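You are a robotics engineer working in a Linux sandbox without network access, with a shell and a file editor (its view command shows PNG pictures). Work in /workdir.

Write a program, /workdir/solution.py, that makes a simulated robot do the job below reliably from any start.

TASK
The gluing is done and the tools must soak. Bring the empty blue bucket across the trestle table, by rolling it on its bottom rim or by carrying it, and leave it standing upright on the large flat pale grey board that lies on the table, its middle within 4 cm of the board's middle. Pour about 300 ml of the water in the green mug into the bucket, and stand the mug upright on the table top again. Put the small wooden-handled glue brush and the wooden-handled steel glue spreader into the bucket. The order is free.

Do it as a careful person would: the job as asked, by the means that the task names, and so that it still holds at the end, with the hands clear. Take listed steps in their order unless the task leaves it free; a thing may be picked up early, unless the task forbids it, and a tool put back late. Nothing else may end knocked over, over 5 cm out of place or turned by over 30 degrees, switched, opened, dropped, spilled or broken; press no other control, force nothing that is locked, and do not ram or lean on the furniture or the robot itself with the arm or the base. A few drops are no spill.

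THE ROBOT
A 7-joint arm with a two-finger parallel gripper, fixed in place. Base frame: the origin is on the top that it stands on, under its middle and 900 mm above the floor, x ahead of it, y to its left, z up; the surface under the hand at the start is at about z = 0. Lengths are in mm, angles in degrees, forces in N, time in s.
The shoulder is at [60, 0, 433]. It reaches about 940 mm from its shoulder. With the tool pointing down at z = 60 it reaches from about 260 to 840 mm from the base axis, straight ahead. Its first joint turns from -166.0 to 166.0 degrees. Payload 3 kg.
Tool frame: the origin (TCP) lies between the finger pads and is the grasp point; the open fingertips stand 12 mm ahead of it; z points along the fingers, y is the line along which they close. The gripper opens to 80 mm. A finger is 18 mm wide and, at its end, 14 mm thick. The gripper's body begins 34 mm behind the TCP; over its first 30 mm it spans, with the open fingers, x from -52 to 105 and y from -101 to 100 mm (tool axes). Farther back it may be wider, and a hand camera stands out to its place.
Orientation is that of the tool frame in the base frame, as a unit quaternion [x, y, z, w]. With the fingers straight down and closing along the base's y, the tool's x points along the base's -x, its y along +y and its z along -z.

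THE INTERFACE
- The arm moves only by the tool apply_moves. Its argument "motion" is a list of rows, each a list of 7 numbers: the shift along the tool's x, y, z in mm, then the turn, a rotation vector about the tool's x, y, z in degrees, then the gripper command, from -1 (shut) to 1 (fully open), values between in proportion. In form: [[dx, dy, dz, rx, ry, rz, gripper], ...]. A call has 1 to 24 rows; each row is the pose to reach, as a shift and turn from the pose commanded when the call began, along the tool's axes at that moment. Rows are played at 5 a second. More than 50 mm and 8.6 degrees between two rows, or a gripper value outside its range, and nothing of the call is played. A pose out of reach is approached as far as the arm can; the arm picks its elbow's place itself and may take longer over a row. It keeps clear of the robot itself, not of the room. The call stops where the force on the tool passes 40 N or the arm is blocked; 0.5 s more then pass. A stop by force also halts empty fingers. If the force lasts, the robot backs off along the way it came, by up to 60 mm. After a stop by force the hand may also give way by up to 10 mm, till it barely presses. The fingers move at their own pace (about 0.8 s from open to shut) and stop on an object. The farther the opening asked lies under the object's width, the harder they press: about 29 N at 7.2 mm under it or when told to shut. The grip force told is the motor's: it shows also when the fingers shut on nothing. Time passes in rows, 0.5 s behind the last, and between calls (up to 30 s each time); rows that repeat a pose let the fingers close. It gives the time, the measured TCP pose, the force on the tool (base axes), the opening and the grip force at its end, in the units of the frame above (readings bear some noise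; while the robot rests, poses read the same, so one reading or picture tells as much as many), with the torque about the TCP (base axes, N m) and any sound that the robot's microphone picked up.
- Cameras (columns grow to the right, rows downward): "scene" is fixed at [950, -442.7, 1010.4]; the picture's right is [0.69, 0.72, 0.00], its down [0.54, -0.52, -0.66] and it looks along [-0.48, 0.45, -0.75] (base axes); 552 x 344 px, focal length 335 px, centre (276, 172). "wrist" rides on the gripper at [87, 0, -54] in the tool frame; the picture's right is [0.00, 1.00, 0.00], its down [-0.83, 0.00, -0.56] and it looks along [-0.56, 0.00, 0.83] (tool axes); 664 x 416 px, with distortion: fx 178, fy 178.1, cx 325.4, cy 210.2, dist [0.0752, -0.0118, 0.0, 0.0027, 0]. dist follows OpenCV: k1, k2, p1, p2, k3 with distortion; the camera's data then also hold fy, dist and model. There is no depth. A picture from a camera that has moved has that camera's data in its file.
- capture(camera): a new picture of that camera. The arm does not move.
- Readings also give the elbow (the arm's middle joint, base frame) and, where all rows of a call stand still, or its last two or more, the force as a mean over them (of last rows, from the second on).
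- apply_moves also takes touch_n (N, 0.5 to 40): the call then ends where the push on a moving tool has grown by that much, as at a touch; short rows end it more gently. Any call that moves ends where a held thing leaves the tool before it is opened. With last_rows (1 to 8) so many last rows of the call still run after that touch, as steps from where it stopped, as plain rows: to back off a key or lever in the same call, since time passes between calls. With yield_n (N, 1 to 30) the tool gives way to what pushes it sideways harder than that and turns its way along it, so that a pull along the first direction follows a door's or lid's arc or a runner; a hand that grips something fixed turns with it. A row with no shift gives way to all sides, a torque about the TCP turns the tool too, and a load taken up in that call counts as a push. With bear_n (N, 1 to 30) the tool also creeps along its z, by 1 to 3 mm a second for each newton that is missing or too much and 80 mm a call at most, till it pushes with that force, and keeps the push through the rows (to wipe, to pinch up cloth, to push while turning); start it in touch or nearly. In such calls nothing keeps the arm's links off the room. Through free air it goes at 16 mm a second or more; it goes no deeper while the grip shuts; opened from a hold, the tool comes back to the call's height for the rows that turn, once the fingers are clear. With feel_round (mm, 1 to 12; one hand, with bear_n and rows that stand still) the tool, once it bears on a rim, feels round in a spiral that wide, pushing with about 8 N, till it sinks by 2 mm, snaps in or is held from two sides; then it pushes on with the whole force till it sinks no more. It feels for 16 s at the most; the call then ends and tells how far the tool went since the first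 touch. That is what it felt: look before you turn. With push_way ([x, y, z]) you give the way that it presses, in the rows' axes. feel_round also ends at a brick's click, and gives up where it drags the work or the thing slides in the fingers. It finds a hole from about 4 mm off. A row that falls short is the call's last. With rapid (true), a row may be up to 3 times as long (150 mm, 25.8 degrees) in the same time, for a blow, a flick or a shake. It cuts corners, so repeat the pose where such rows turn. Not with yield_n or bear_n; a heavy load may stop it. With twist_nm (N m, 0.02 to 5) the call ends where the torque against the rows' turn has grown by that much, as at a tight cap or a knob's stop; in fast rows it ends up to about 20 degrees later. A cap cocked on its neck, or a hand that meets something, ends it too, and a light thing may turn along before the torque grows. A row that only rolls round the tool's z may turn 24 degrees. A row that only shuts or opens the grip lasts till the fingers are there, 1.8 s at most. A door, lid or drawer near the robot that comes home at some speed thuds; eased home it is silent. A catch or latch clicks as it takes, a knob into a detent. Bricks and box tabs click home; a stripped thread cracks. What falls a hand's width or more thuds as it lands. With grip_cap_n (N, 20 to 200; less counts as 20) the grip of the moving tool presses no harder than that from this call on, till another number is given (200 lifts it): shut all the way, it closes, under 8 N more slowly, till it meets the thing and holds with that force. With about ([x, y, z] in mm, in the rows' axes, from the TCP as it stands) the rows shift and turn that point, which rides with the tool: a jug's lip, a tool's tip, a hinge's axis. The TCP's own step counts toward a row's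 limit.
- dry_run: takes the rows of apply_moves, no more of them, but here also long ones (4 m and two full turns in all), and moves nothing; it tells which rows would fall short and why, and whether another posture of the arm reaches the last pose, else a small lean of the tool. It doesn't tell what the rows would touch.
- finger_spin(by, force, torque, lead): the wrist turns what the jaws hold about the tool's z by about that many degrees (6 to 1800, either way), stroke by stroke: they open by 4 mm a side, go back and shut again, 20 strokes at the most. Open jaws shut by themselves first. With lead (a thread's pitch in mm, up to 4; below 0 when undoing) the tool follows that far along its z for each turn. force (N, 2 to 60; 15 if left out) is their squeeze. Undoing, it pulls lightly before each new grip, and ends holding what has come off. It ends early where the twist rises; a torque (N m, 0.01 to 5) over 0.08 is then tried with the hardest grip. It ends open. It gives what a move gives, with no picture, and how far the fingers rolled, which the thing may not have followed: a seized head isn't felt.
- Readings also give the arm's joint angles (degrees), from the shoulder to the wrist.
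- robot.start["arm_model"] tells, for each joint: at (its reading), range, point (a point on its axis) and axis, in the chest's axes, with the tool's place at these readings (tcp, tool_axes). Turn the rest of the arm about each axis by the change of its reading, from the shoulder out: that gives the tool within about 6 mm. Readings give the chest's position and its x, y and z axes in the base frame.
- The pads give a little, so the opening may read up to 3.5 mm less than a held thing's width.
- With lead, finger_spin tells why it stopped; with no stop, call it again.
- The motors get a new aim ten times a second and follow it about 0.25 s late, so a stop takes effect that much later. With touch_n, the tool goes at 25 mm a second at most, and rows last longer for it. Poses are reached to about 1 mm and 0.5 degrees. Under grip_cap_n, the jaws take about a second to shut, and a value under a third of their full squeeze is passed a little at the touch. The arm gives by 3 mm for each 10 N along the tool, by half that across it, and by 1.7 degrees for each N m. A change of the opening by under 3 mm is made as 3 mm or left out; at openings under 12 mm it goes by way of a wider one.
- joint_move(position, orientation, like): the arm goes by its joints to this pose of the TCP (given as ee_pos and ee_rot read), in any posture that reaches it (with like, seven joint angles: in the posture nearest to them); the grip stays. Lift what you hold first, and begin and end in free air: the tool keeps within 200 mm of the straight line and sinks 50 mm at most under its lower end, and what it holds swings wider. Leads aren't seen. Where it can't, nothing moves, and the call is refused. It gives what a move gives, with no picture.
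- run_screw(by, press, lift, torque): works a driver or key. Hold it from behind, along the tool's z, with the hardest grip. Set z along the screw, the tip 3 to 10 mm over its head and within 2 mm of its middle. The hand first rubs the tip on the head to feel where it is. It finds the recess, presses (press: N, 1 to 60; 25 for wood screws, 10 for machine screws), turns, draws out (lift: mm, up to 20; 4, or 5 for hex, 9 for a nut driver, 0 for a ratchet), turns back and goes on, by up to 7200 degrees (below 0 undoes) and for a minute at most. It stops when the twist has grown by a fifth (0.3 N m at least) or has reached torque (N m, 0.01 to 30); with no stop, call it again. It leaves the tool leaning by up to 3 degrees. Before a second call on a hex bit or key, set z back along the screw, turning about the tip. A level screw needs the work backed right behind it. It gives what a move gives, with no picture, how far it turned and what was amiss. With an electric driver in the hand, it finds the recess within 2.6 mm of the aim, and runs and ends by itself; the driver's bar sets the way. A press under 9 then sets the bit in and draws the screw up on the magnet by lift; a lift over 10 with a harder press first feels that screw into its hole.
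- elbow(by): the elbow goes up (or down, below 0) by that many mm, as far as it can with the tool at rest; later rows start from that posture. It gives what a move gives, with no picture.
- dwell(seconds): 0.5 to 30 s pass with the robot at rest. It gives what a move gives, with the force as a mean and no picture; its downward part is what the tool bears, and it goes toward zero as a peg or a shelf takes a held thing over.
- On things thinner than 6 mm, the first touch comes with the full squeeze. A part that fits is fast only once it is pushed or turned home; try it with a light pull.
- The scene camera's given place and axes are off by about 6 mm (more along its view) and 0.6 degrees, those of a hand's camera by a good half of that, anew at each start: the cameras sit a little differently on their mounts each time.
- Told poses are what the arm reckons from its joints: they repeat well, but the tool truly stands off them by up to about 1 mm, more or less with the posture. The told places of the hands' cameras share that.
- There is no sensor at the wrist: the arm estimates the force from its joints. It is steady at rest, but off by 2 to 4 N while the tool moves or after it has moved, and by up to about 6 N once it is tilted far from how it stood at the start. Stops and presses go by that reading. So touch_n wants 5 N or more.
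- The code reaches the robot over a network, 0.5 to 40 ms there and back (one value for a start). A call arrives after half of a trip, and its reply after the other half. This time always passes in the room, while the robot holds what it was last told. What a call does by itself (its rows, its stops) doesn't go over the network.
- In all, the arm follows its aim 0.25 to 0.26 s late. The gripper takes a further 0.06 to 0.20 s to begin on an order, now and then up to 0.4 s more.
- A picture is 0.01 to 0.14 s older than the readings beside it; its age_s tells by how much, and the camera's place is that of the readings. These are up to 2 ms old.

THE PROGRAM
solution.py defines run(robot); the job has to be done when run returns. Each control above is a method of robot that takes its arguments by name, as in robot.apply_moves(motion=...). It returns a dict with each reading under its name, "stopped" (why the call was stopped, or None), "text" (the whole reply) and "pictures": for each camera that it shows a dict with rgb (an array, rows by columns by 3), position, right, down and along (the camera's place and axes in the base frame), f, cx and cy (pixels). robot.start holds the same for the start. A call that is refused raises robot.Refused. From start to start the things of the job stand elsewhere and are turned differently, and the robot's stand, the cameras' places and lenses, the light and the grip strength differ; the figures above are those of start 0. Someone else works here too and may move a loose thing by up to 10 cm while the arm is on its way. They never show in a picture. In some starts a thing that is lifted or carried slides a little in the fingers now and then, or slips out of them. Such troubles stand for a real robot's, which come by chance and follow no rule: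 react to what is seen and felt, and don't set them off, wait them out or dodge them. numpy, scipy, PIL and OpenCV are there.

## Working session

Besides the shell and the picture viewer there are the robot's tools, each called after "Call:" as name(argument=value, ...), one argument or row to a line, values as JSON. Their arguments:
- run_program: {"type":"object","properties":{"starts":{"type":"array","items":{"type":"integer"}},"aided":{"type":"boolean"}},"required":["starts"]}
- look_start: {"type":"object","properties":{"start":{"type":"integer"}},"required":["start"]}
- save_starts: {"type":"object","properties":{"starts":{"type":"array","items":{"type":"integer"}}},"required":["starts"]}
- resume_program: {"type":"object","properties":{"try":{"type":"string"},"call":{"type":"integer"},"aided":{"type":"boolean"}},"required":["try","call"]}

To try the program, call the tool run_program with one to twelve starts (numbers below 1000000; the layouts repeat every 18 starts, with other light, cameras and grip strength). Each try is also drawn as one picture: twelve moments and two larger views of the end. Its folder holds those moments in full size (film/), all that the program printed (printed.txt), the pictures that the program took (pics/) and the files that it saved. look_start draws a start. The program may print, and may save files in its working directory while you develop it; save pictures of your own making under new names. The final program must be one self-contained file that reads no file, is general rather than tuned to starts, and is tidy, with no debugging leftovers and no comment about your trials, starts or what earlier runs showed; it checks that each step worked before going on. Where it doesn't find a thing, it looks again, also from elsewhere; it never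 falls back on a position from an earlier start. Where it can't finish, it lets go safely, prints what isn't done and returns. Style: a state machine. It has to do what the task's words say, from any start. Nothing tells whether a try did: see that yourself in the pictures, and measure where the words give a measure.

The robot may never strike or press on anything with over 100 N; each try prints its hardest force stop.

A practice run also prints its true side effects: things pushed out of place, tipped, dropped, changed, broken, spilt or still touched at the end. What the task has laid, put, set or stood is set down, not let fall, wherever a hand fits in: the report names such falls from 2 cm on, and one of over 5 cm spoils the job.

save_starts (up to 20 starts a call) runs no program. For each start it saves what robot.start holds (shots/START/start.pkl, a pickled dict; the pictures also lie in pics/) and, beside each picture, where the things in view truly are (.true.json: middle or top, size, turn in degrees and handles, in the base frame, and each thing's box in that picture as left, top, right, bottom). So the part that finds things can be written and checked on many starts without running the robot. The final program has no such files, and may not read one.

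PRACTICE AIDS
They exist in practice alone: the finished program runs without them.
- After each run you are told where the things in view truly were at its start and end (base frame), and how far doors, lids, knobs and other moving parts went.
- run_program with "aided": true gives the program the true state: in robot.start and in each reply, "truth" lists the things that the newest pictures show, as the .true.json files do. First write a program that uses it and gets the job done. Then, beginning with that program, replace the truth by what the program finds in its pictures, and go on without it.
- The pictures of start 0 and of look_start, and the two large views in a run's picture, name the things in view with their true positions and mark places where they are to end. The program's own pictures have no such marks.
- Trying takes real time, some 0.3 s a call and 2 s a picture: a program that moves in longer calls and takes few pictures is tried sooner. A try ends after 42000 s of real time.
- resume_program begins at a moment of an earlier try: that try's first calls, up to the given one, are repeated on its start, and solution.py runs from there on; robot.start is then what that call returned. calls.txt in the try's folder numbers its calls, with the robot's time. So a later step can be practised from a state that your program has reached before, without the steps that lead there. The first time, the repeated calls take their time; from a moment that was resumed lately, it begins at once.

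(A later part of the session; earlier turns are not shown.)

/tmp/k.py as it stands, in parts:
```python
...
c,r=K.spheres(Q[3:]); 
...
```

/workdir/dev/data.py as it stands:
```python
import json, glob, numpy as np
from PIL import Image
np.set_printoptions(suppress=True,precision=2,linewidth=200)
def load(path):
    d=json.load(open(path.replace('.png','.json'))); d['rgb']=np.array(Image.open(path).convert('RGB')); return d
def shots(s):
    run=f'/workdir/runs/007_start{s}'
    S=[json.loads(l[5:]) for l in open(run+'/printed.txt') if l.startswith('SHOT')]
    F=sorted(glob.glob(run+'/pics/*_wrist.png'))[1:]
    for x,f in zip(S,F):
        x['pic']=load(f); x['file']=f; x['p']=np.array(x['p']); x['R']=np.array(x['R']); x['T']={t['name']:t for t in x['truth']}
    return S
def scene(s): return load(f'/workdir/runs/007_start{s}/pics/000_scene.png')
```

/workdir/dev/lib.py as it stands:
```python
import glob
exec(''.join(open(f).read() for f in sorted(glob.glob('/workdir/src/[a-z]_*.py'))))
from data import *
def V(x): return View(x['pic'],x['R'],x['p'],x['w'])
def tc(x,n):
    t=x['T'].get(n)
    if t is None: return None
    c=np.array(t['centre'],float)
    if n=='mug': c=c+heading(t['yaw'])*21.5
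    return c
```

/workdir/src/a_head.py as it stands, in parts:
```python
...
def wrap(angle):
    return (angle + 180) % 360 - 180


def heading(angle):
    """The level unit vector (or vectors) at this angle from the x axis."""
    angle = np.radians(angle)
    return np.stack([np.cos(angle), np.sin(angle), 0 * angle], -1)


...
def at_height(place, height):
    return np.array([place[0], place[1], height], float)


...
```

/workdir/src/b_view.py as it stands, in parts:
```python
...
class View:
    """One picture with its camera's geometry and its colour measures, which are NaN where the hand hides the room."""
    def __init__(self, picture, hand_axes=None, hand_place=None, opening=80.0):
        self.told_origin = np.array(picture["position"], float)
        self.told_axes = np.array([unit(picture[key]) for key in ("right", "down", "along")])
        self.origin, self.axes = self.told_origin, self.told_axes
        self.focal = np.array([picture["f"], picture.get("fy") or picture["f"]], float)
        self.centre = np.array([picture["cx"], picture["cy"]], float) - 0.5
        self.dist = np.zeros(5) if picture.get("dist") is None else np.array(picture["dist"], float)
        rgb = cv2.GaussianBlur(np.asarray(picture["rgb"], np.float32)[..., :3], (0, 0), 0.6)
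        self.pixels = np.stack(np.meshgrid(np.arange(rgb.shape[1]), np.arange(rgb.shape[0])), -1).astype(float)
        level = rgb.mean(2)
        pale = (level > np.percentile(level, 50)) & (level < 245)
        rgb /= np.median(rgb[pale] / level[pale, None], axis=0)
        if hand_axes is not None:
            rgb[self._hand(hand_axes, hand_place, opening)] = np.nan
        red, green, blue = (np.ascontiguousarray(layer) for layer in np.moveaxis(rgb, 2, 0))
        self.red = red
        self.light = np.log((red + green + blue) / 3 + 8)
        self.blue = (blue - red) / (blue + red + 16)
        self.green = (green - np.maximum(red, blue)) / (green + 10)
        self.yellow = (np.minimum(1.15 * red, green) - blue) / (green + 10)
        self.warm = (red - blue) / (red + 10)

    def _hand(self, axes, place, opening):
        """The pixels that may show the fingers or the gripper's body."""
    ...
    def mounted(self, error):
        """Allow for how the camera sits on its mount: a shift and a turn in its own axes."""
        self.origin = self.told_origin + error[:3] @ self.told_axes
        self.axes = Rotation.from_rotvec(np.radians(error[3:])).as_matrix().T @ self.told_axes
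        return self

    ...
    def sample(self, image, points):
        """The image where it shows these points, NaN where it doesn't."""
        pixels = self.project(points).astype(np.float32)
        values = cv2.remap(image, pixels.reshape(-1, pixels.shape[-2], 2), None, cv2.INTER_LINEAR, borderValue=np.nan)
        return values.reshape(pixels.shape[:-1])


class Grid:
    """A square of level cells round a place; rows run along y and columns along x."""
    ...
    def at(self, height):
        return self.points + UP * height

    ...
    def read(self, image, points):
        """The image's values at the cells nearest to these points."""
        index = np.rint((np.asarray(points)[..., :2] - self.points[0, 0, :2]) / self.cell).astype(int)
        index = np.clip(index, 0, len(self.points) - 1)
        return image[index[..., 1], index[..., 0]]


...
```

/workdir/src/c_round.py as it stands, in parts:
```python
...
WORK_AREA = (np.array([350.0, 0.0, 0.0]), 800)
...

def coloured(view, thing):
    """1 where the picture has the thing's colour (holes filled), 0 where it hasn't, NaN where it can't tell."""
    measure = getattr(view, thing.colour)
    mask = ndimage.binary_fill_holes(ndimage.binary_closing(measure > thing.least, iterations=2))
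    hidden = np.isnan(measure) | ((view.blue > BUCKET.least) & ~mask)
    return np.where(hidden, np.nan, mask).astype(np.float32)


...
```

View /tmp/m.png

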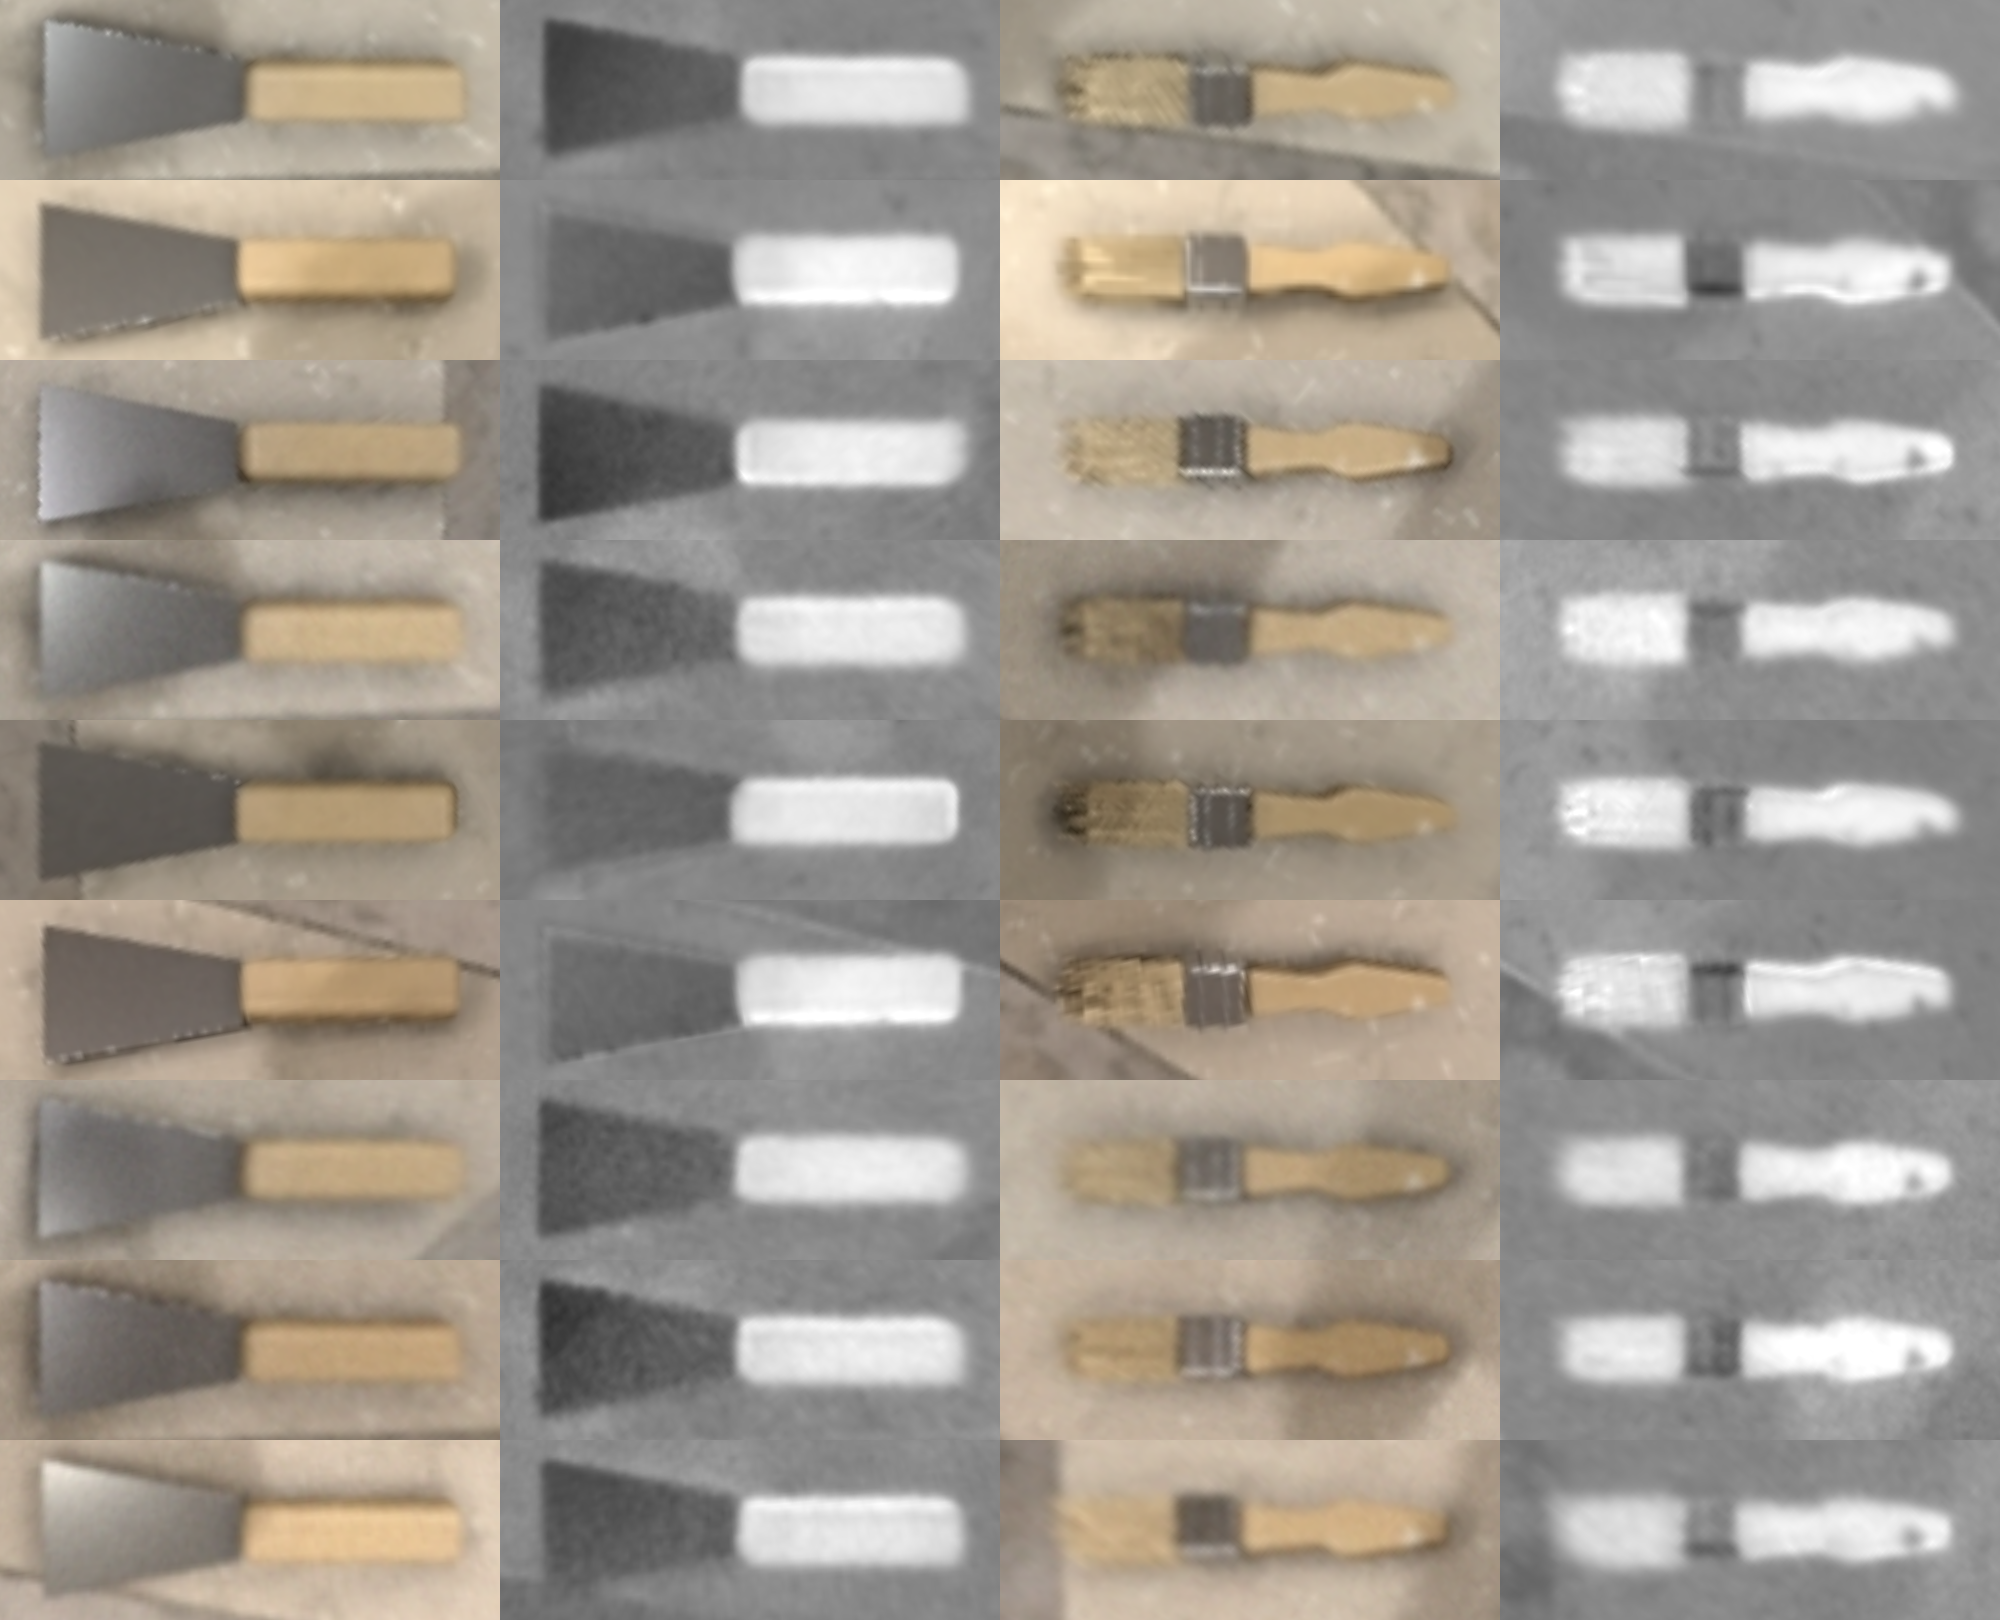

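```bash
cd /workdir/src && cat > f_tools.py <<'EOF'

# ---------------------------------------------------------------- the two tools

WOOD, STEEL = 0.22, -0.07


class Tool:
    """A tool's flat outline: stations run from its middle toward the handle's end."""

    def __init__(self, name, length, thickness, parts, end_station, stations):
        self.name, self.length, self.thickness = name, length, thickness
        self.end_station, self.stations = end_station, stations
        along, across = np.meshgrid(np.arange(-length / 2 - 14, length / 2 + 15, 4), np.arange(-28, 29, 4))
        warmth = np.zeros(along.shape)
        for colour, places, widths in parts:
            inside = np.minimum(np.interp(along, places, widths) / 2 - np.abs(across),
                                np.minimum(along - places[0], places[-1] - along))
            warmth += colour * np.clip(0.5 + inside / 6, 0, 1)
        self.along, self.across, self.warmth = along.ravel(), across.ravel(), warmth.ravel()

    def match(self, views, middles, axes, sides, stride=1):
        """How well the pictures show the tool in each of these poses: 1 is perfect, 0 no better than nothing."""
        along, across, model = self.along[::stride], self.across[::stride], self.warmth[::stride]
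        points = middles[:, None] + along[:, None] * axes[:, None] + across[:, None] * sides[:, None]
        explained = total = shown = 0
        for view in views:
            warm = view.sample(view.tool_warmth, points)
            seen = np.isfinite(warm)
            count = np.maximum(seen.sum(1, keepdims=True), 1)
            error = np.nan_to_num(warm - model)
            expected = seen * (model - (seen * model).sum(1, keepdims=True) / count)
            error = seen * (error - error.sum(1, keepdims=True) / count)
            total += (expected ** 2).sum(1)
            explained += (expected ** 2 - error ** 2).sum(1)
            shown = np.maximum(shown, seen @ (model > WOOD / 2).astype(float) / (model > WOOD / 2).sum())
        return explained / (total + 1e-6) * np.minimum(1, shown / 0.8)


BRUSH = Tool("glue brush", 200.0, 15.0,
             [(WOOD, (-95, -33), (29, 30)), (STEEL, (-33, -1), (30, 30)),
              (WOOD, (-1, 28, 50, 70, 101), (27, 19, 29, 26, 12))], 78.0, (5, 52, -18, 75, -48))
SPREADER = Tool("glue spreader", 210.0, 18.0,
                [(STEEL, (-105, -4), (70, 34)), (WOOD, (-4, 106), (32, 32))], 85.0, (35, 18, 55, 80))
Lying = namedtuple("Lying", "middle yaw")


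def climb(score, start, steps, rounds):
    """The best point near the start, by ever finer grids."""
    offsets = np.array(list(product((-2, -1, 0, 1, 2), repeat=len(start)))) * steps
    for _ in range(rounds):
        scores = score(start + offsets)
        start, offsets = start + offsets[np.argmax(scores)], offsets / 2.5
    return scores.max(), start


def find_tool(views, tool, middle=WORK_AREA[0], reach=WORK_AREA[1]):
    """How the tool lies on the table (yaw points to its handle's end), or None."""
    height = 0.65 * tool.thickness

    def score(poses, stride=1):
        middles = np.column_stack([poses[:, :2], np.full(len(poses), height)])
        return tool.match(views, middles, heading(poses[:, 2]), heading(poses[:, 2] + 90), stride)

    grid = Grid(middle, reach, 8)
    layers = np.array([view.sample(view.tool_warmth, grid.at(height)) for view in views])
    wooden = ((layers > 0.55 * WOOD) & (layers < 1.6 * WOOD)).sum(0) > 0.4 * np.maximum(np.isfinite(layers).sum(0), 1)
    handles = grid.points[ndimage.binary_opening(wooden, np.ones((2, 2)))][:2500]
    if not len(handles):
        return None
    guesses = []
    for yaw in range(0, 360, 10):
        poses = np.column_stack([(handles - 55 * heading(yaw))[:, :2], np.full(len(handles), yaw)])
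        scores = score(poses, 4)
        guesses.append((scores.max(), poses[np.argmax(scores)]))
    guesses = sorted(guesses, key=lambda guess: -guess[0])[:4]
    fit, pose = max((climb(score, pose, (3, 3, 3), 3) for _, pose in guesses), key=lambda found: found[0])
    return fit, Lying(at_height(pose, 0), pose[2])

EOF
python - <<'EOF'
s=open('/workdir/src/b_view.py').read()
s=s.replace("""        self.red = red
""","")
s=s.replace("""        self.warm = (red - blue) / (red + 10)
""","""        self.warm = (red - blue) / (red + 10)
        self.tool_warmth = np.where((self.blue > 0.13) | (self.green > 0.1), np.nan, self.warm).astype(np.float32)
""")
open('/workdir/src/b_view.py','w').write(s)
EOF
cd ../dev; cat > t8.py <<'EOF'
from lib import *
import pickle,time
M=pickle.load(open('/tmp/M.pkl','rb'))
for s in range(18,27):
    S=shots(s); vs=[V(x).mounted(M[s]) for x in S]
    for tool,k in ((SPREADER,10),(BRUSH,11)):
        print(s,tool.name[5:10],end=' ')
        for sel,x in ((vs[:3],S[1]),([vs[k]],S[k]),([View(scene(s))],S[1])):
            T=x['T'].get(tool.name) or S[1]['T'][tool.name]
            t=time.time(); r=find_tool(sel,tool)
            print('|',*((None,) if r is None else (round(float(r[0]),2),(r[1].middle-T['centre'])[:2].round(),round(wrap(r[1].yaw-T['yaw']),1))),round(time.time()-t,1),end=' ')
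        print()
EOF
python t8.py
```

```text
18 sprea | 0.88 [-2.  0.] 0.3 0.9 | 0.94 [-0. -0.] 0.2 0.2 | 0.9 [7. 5.] -0.4 0.4 
18 brush | 0.77 [-1. -0.] 0.2 0.9 | 0.86 [ 0. -1.] 0.2 0.2 | 0.83 [5. 7.] -1.0 0.4 
19 sprea | 0.7 [-1052.    47.] -176.0 2.2 | 0.95 [ 1. -3.] -0.5 0.2 | 0.76 [ 3. -5.] -1.0 0.4 
19 brush | 0.64 [-2. -1.] 0.5 2.1 | 0.87 [-1. -0.] 0.7 0.2 | 0.79 [ 0. -5.] -0.5 0.4 
20 sprea | 0.88 [-5. -3.] -0.5 1.0 | 0.93 [-3. -1.] 0.0 0.2 | 0.92 [  6. -14.] 0.5 0.4 
20 brush | 0.61 [-2. -3.] 0.2 1.0 | 0.86 [-0. -1.] 0.2 0.2 | 0.81 [ 10. -10.] 0.7 0.5 
21 sprea | 0.87 [-1.  2.] 0.5 1.4 | 0.94 [-1.  1.] 0.0 0.3 | 0.9 [  1. -11.] 0.0 0.3 
21 brush | 0.77 [-1. -1.] -0.1 1.5 | 0.88 [-1.  0.] -0.1 0.3 | 0.84 [ 1. -9.] -0.6 0.5 
22 sprea | 0.88 [2. 4.] -0.2 0.8 | 0.96 [2. 3.] 0.0 0.2 | 0.88 [14. -3.] 0.5 0.3 
22 brush | 0.76 [3. 4.] -0.2 0.8 | 0.91 [1. 1.] 0.3 0.2 | 0.86 [6. 2.] 0.0 0.3 
23 sprea | 0.86 [ 1. -3.] -0.8 1.2 | 0.95 [-1. -2.] -1.0 0.3 | 0.91 [  7. -12.] -0.3 0.4 
23 brush | 0.53 [-3. -3.] -2.2 1.2 | 0.86 [-2. -0.] 0.2 0.3 | 0.85 [ 4. -4.] 0.1 0.4 
24 sprea | 0.89 [-2. -2.] 0.5 1.7 | 0.95 [-2. -1.] 0.0 0.2 | 0.9 [10. -4.] 0.0 0.6 
24 brush | 0.74 [ 2. -3.] 0.3 1.6 | 0.88 [ 1. -1.] 0.3 0.3 | 0.86 [ 7. -1.] 0.0 0.5 
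25 sprea | 0.86 [-3.  2.] 0.2 1.6 | 0.92 [-2.  1.] 0.3 0.2 | 0.9 [-4. -7.] -0.8 0.4 
25 brush | 0.62 [-0.  3.] 1.1 1.6 | 0.87 [1. 0.] 0.1 0.3 | 0.84 [-6. -4.] 0.2 0.4 
26 sprea | 0.84 [-0. -2.] 1.7 2.1 | 0.94 [-1.  1.] -0.2 0.2 | 0.85 [-2. -5.] 0.8 0.7 
26 brush | 0.74 [ 2. -4.] -0.2 2.2 | 0.81 [ 1. -1.] -0.2 0.2 | 0.45 [ 28. -22.] -179.2 0.6 
```

```bash
cd /workdir/dev; cat > t9.py <<'EOF'
from lib import *
import pickle,time
M=pickle.load(open('/tmp/M.pkl','rb'))
ims=[]
for s in (19,25):
  S=shots(s); vs=[V(x).mounted(M[s]) for x in S]
  row=[]
  for z in (60,80,100):
    g=Grid((0,0),330,1)
    L=[np.nan_to_num(v.sample(v.light,g.at(z)),nan=4.5) for v in (vs[1],vs[3],vs[4])]
    im=np.clip((np.stack(L,-1)-3)*110,0,255).astype(np.uint8).copy()
    for k in range(-300,301,100):
        im[330+k,::4]=255; im[::4,330+k]=255
    row.append(im[::-1])
  ims.append(np.hstack(row))
Image.fromarray(np.vstack(ims)).save('/tmp/m.png')
for s in (18,22,24,26):
    S=shots(s); vs=[V(x).mounted(M[s]) for x in S]
    print(find_tool([vs[11]],SPREADER,np.array(S[1]['T']['glue brush']['centre']),90)[0],find_tool([vs[10]],BRUSH,np.array(S[1]['T']['glue spreader']['centre']),90)[0])
EOF
python t9.py
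```

```text
0.7327041767891412 0.4074536312934833
0.720778205229155 0.16148092102877531
0.6704260156332176 0.07693451366460406
0.6355393741142669 0.07875010599304029
```

View /tmp/m.png

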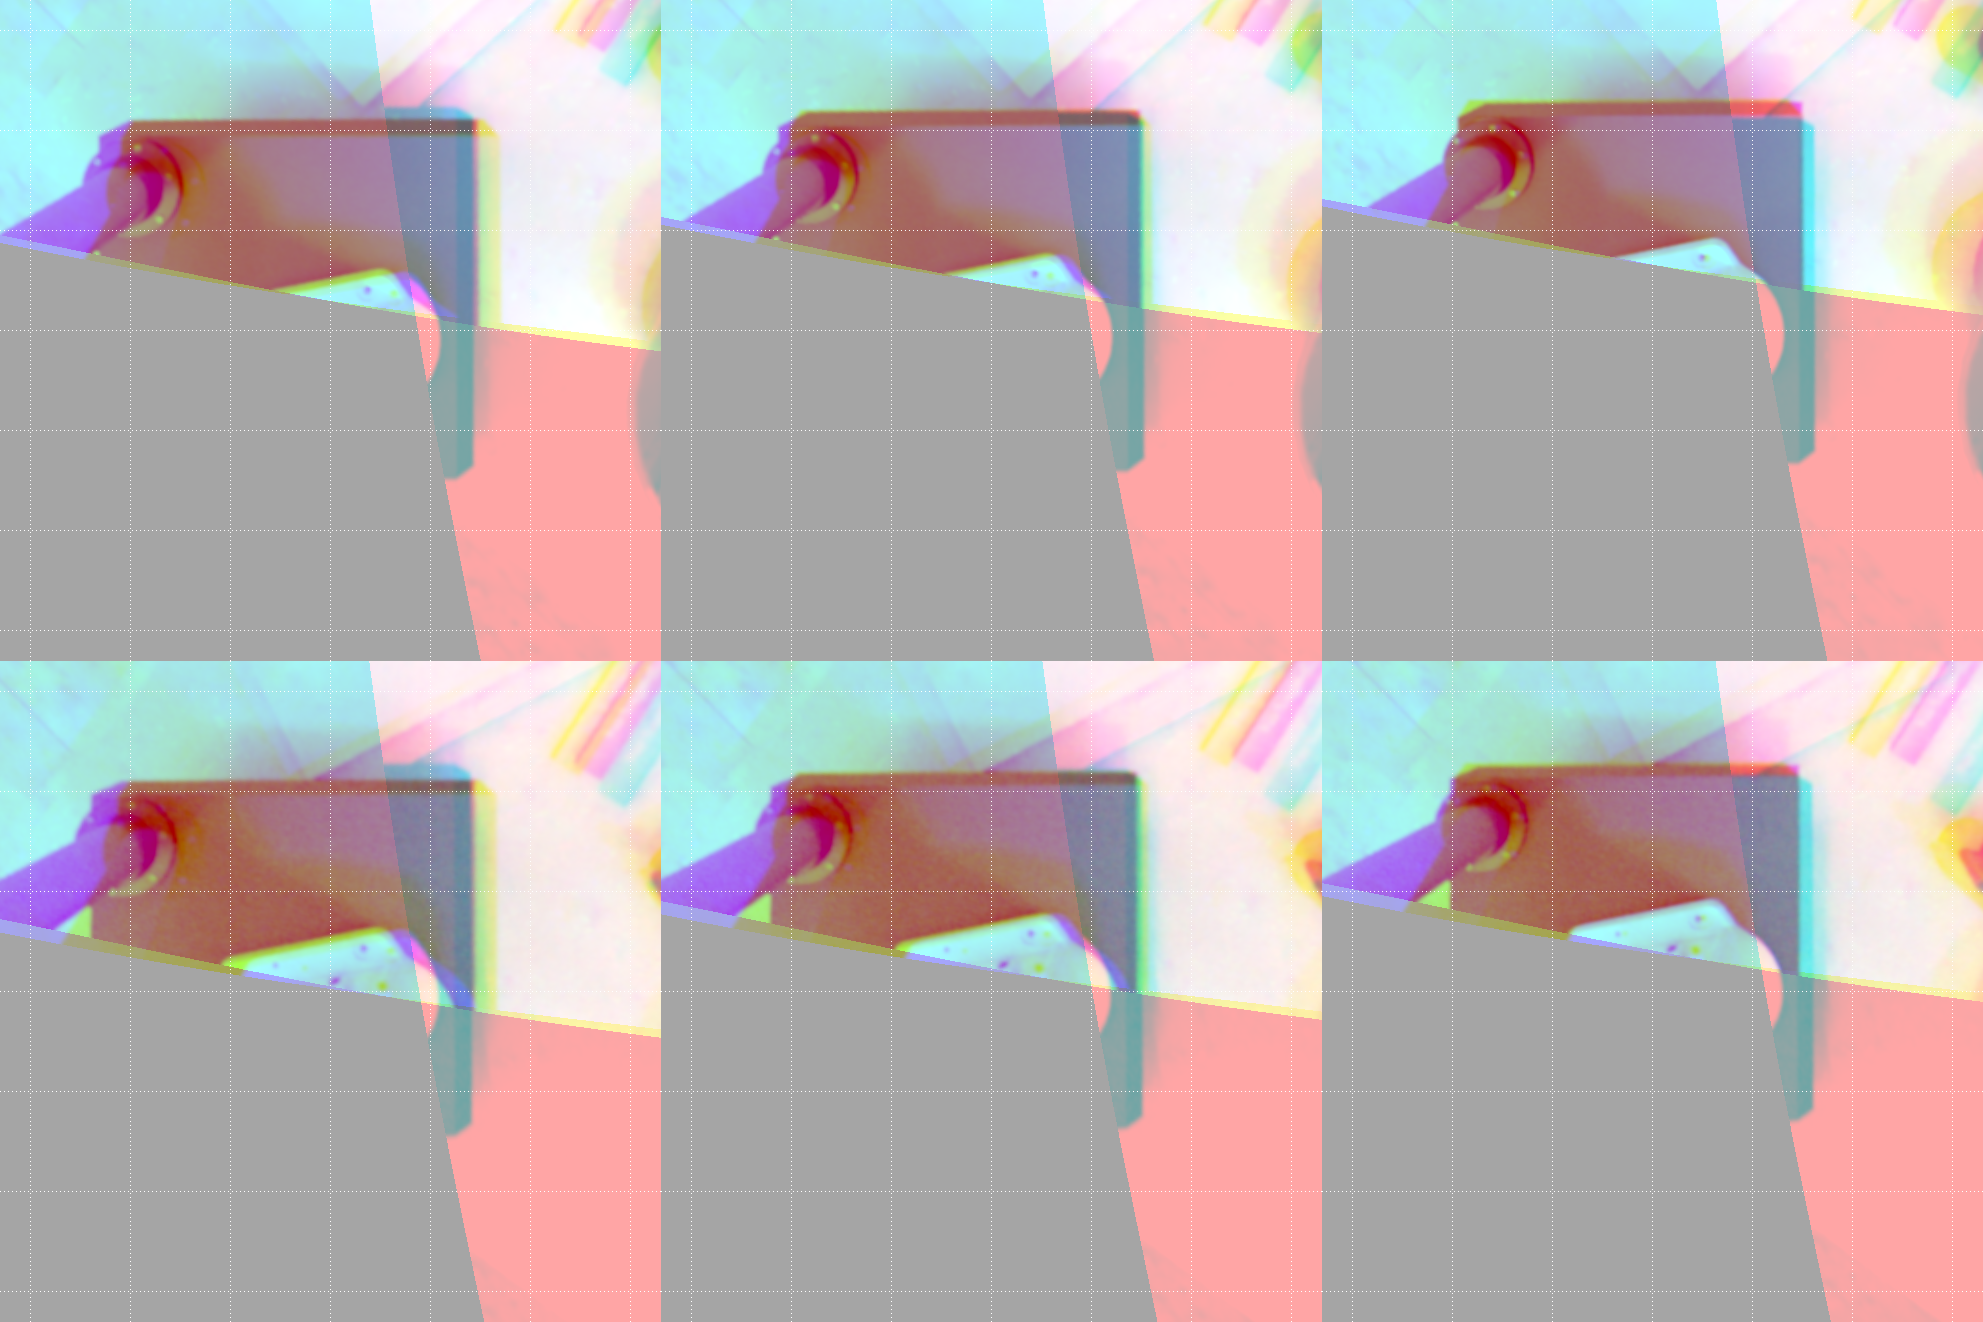

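```bash
cd /workdir/src && python - <<'EOF'
s=open('f_tools.py').read()
i=s.index('def find_tool(')
s=s[:i]+'''def tool_guesses(views, tool, handles):
    """The tool's best poses with its handle at one of these places, each with its fit."""
    def score(poses, stride=1):
        middles = np.column_stack([poses[:, :2], np.full(len(poses), 0.65 * tool.thickness)])
        return tool.match(views, middles, heading(poses[:, 2]), heading(poses[:, 2] + 90), stride)

    rough = []
    for yaw in range(0, 360, 10):
        poses = np.column_stack([(handles - 55 * heading(yaw))[:, :2], np.full(len(handles), yaw)])
        scores = score(poses, 4)
        rough.append((scores.max(), poses[np.argmax(scores)]))
    for _, pose in sorted(rough, key=lambda guess: -guess[0])[:5]:
        fit, pose = climb(score, pose, (3, 3, 3), 3)
        yield fit, tool, Lying(at_height(pose, 0), pose[2])


def find_tools(views, tools, least, middle=WORK_AREA[0], reach=WORK_AREA[1]):
    """How each of these tools lies, as far as the pictures show it; one handle is never taken for two tools."""
    grid = Grid(middle, reach, 8)
    layers = np.array([view.sample(view.tool_warmth, grid.at(10)) for view in views])
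    wooden = ((layers > 0.55 * WOOD) & (layers < 1.6 * WOOD)).sum(0) > 0.4 * np.maximum(np.isfinite(layers).sum(0), 1)
    handles = grid.points[ndimage.binary_opening(wooden, np.ones((2, 2))) & in_reach(grid.points)][:2500]
    if not len(handles):
        return {}
    found = {}
    guesses = [guess for tool in tools for guess in tool_guesses(views, tool, handles)]
    for fit, tool, lying in sorted(guesses, key=lambda guess: -guess[0]):
        if fit > least and tool not in found and all(apart(lying, other) > 20 for other in found.values()):
            found[tool] = lying
    return found


def apart(one, other):
    """How near the middle lines of two lying tools come."""
    stations = np.linspace(-90, 90, 13)[:, None]
    first, second = (lying.middle + stations * heading(lying.yaw) for lying in (one, other))
    return np.linalg.norm(first[:, None] - second, axis=2).min()


def clutter_distance(views, grid):
    """For each cell, how far it is to the nearest thing that lies on the table or to what no picture shows."""
    busy = seen = 0
    for view in views:
        light, warm = view.sample(view.light, grid.at(4)), view.sample(view.warm, grid.at(4))
        known = ndimage.binary_erosion(np.isfinite(light), iterations=2)
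        light = np.nan_to_num(light)
        contrast = ndimage.maximum_filter(light, 5) - ndimage.minimum_filter(light, 5)
        odd = (contrast > 0.3) | (np.abs(warm - 0.02) > 0.11) | (light < np.nanpercentile(view.light, 75) - 0.8)
        busy, seen = busy + (odd & known), seen + known
    taken = ndimage.binary_opening(busy >= 0.6 * seen, np.ones((2, 2)))
    return ndimage.distance_transform_edt(~taken) * grid.cell

'''
open('f_tools.py','w').write(s)
s=open('c_round.py').read()
s=s.replace('''def coloured(''','''def in_reach(points):
    """Which of these places lie in the sector that the arm works in."""
    radius = np.hypot(points[..., 0], points[..., 1])
    return (radius > 200) & (radius < 1100) & (points[..., 0] > -0.4 * radius)


def coloured(''')
open('c_round.py','w').write(s)
EOF
cd ../dev; cat > t10.py <<'EOF'
from lib import *
import pickle,time
M=pickle.load(open('/tmp/M.pkl','rb'))
ims=[]
for s in range(18,27):
    S=shots(s); vs=[V(x).mounted(M[s]) for x in S]
    g=Grid((450,50),600,3); d=clutter_distance(vs[:3],g)
    rgb=np.stack([vs[1].sample(S[1]['pic']['rgb'][...,c].astype(np.float32),g.at(0)) for c in range(3)],-1)
    rgb=np.nan_to_num(rgb); rgb[d==0]=rgb[d==0]*0.5+[127,0,0]
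    ims.append(cv2.resize(rgb[::-1].astype(np.uint8),None,fx=1.5,fy=1.5))
    f=find_tools(vs[:3],[BRUSH,SPREADER],0.4); print(s,[(t.name,(l.middle-S[1]['T'][t.name]['centre'])[:2].round()) for t,l in f.items()])
Image.fromarray(np.vstack([np.hstack(ims[i:i+3]) for i in (0,3,6)])).save('/tmp/m.png')
EOF
python t10.py
```

```text
18 [('glue spreader', array([-2.,  0.])), ('glue brush', array([-1., -0.]))]
19 [('glue spreader', array([-1., -1.])), ('glue brush', array([-2., -1.]))]
20 [('glue spreader', array([-5., -3.])), ('glue brush', array([-2., -3.]))]
21 [('glue spreader', array([-1.,  2.])), ('glue brush', array([-1., -1.]))]
22 [('glue spreader', array([2., 4.])), ('glue brush', array([3., 4.]))]
23 [('glue spreader', array([ 1., -3.])), ('glue brush', array([-3., -3.]))]
24 [('glue spreader', array([-2., -2.])), ('glue brush', array([ 2., -3.]))]
25 [('glue spreader', array([-3.,  2.])), ('glue brush', array([-0.,  3.]))]
26 [('glue spreader', array([-0., -2.])), ('glue brush', array([ 2., -4.]))]
```

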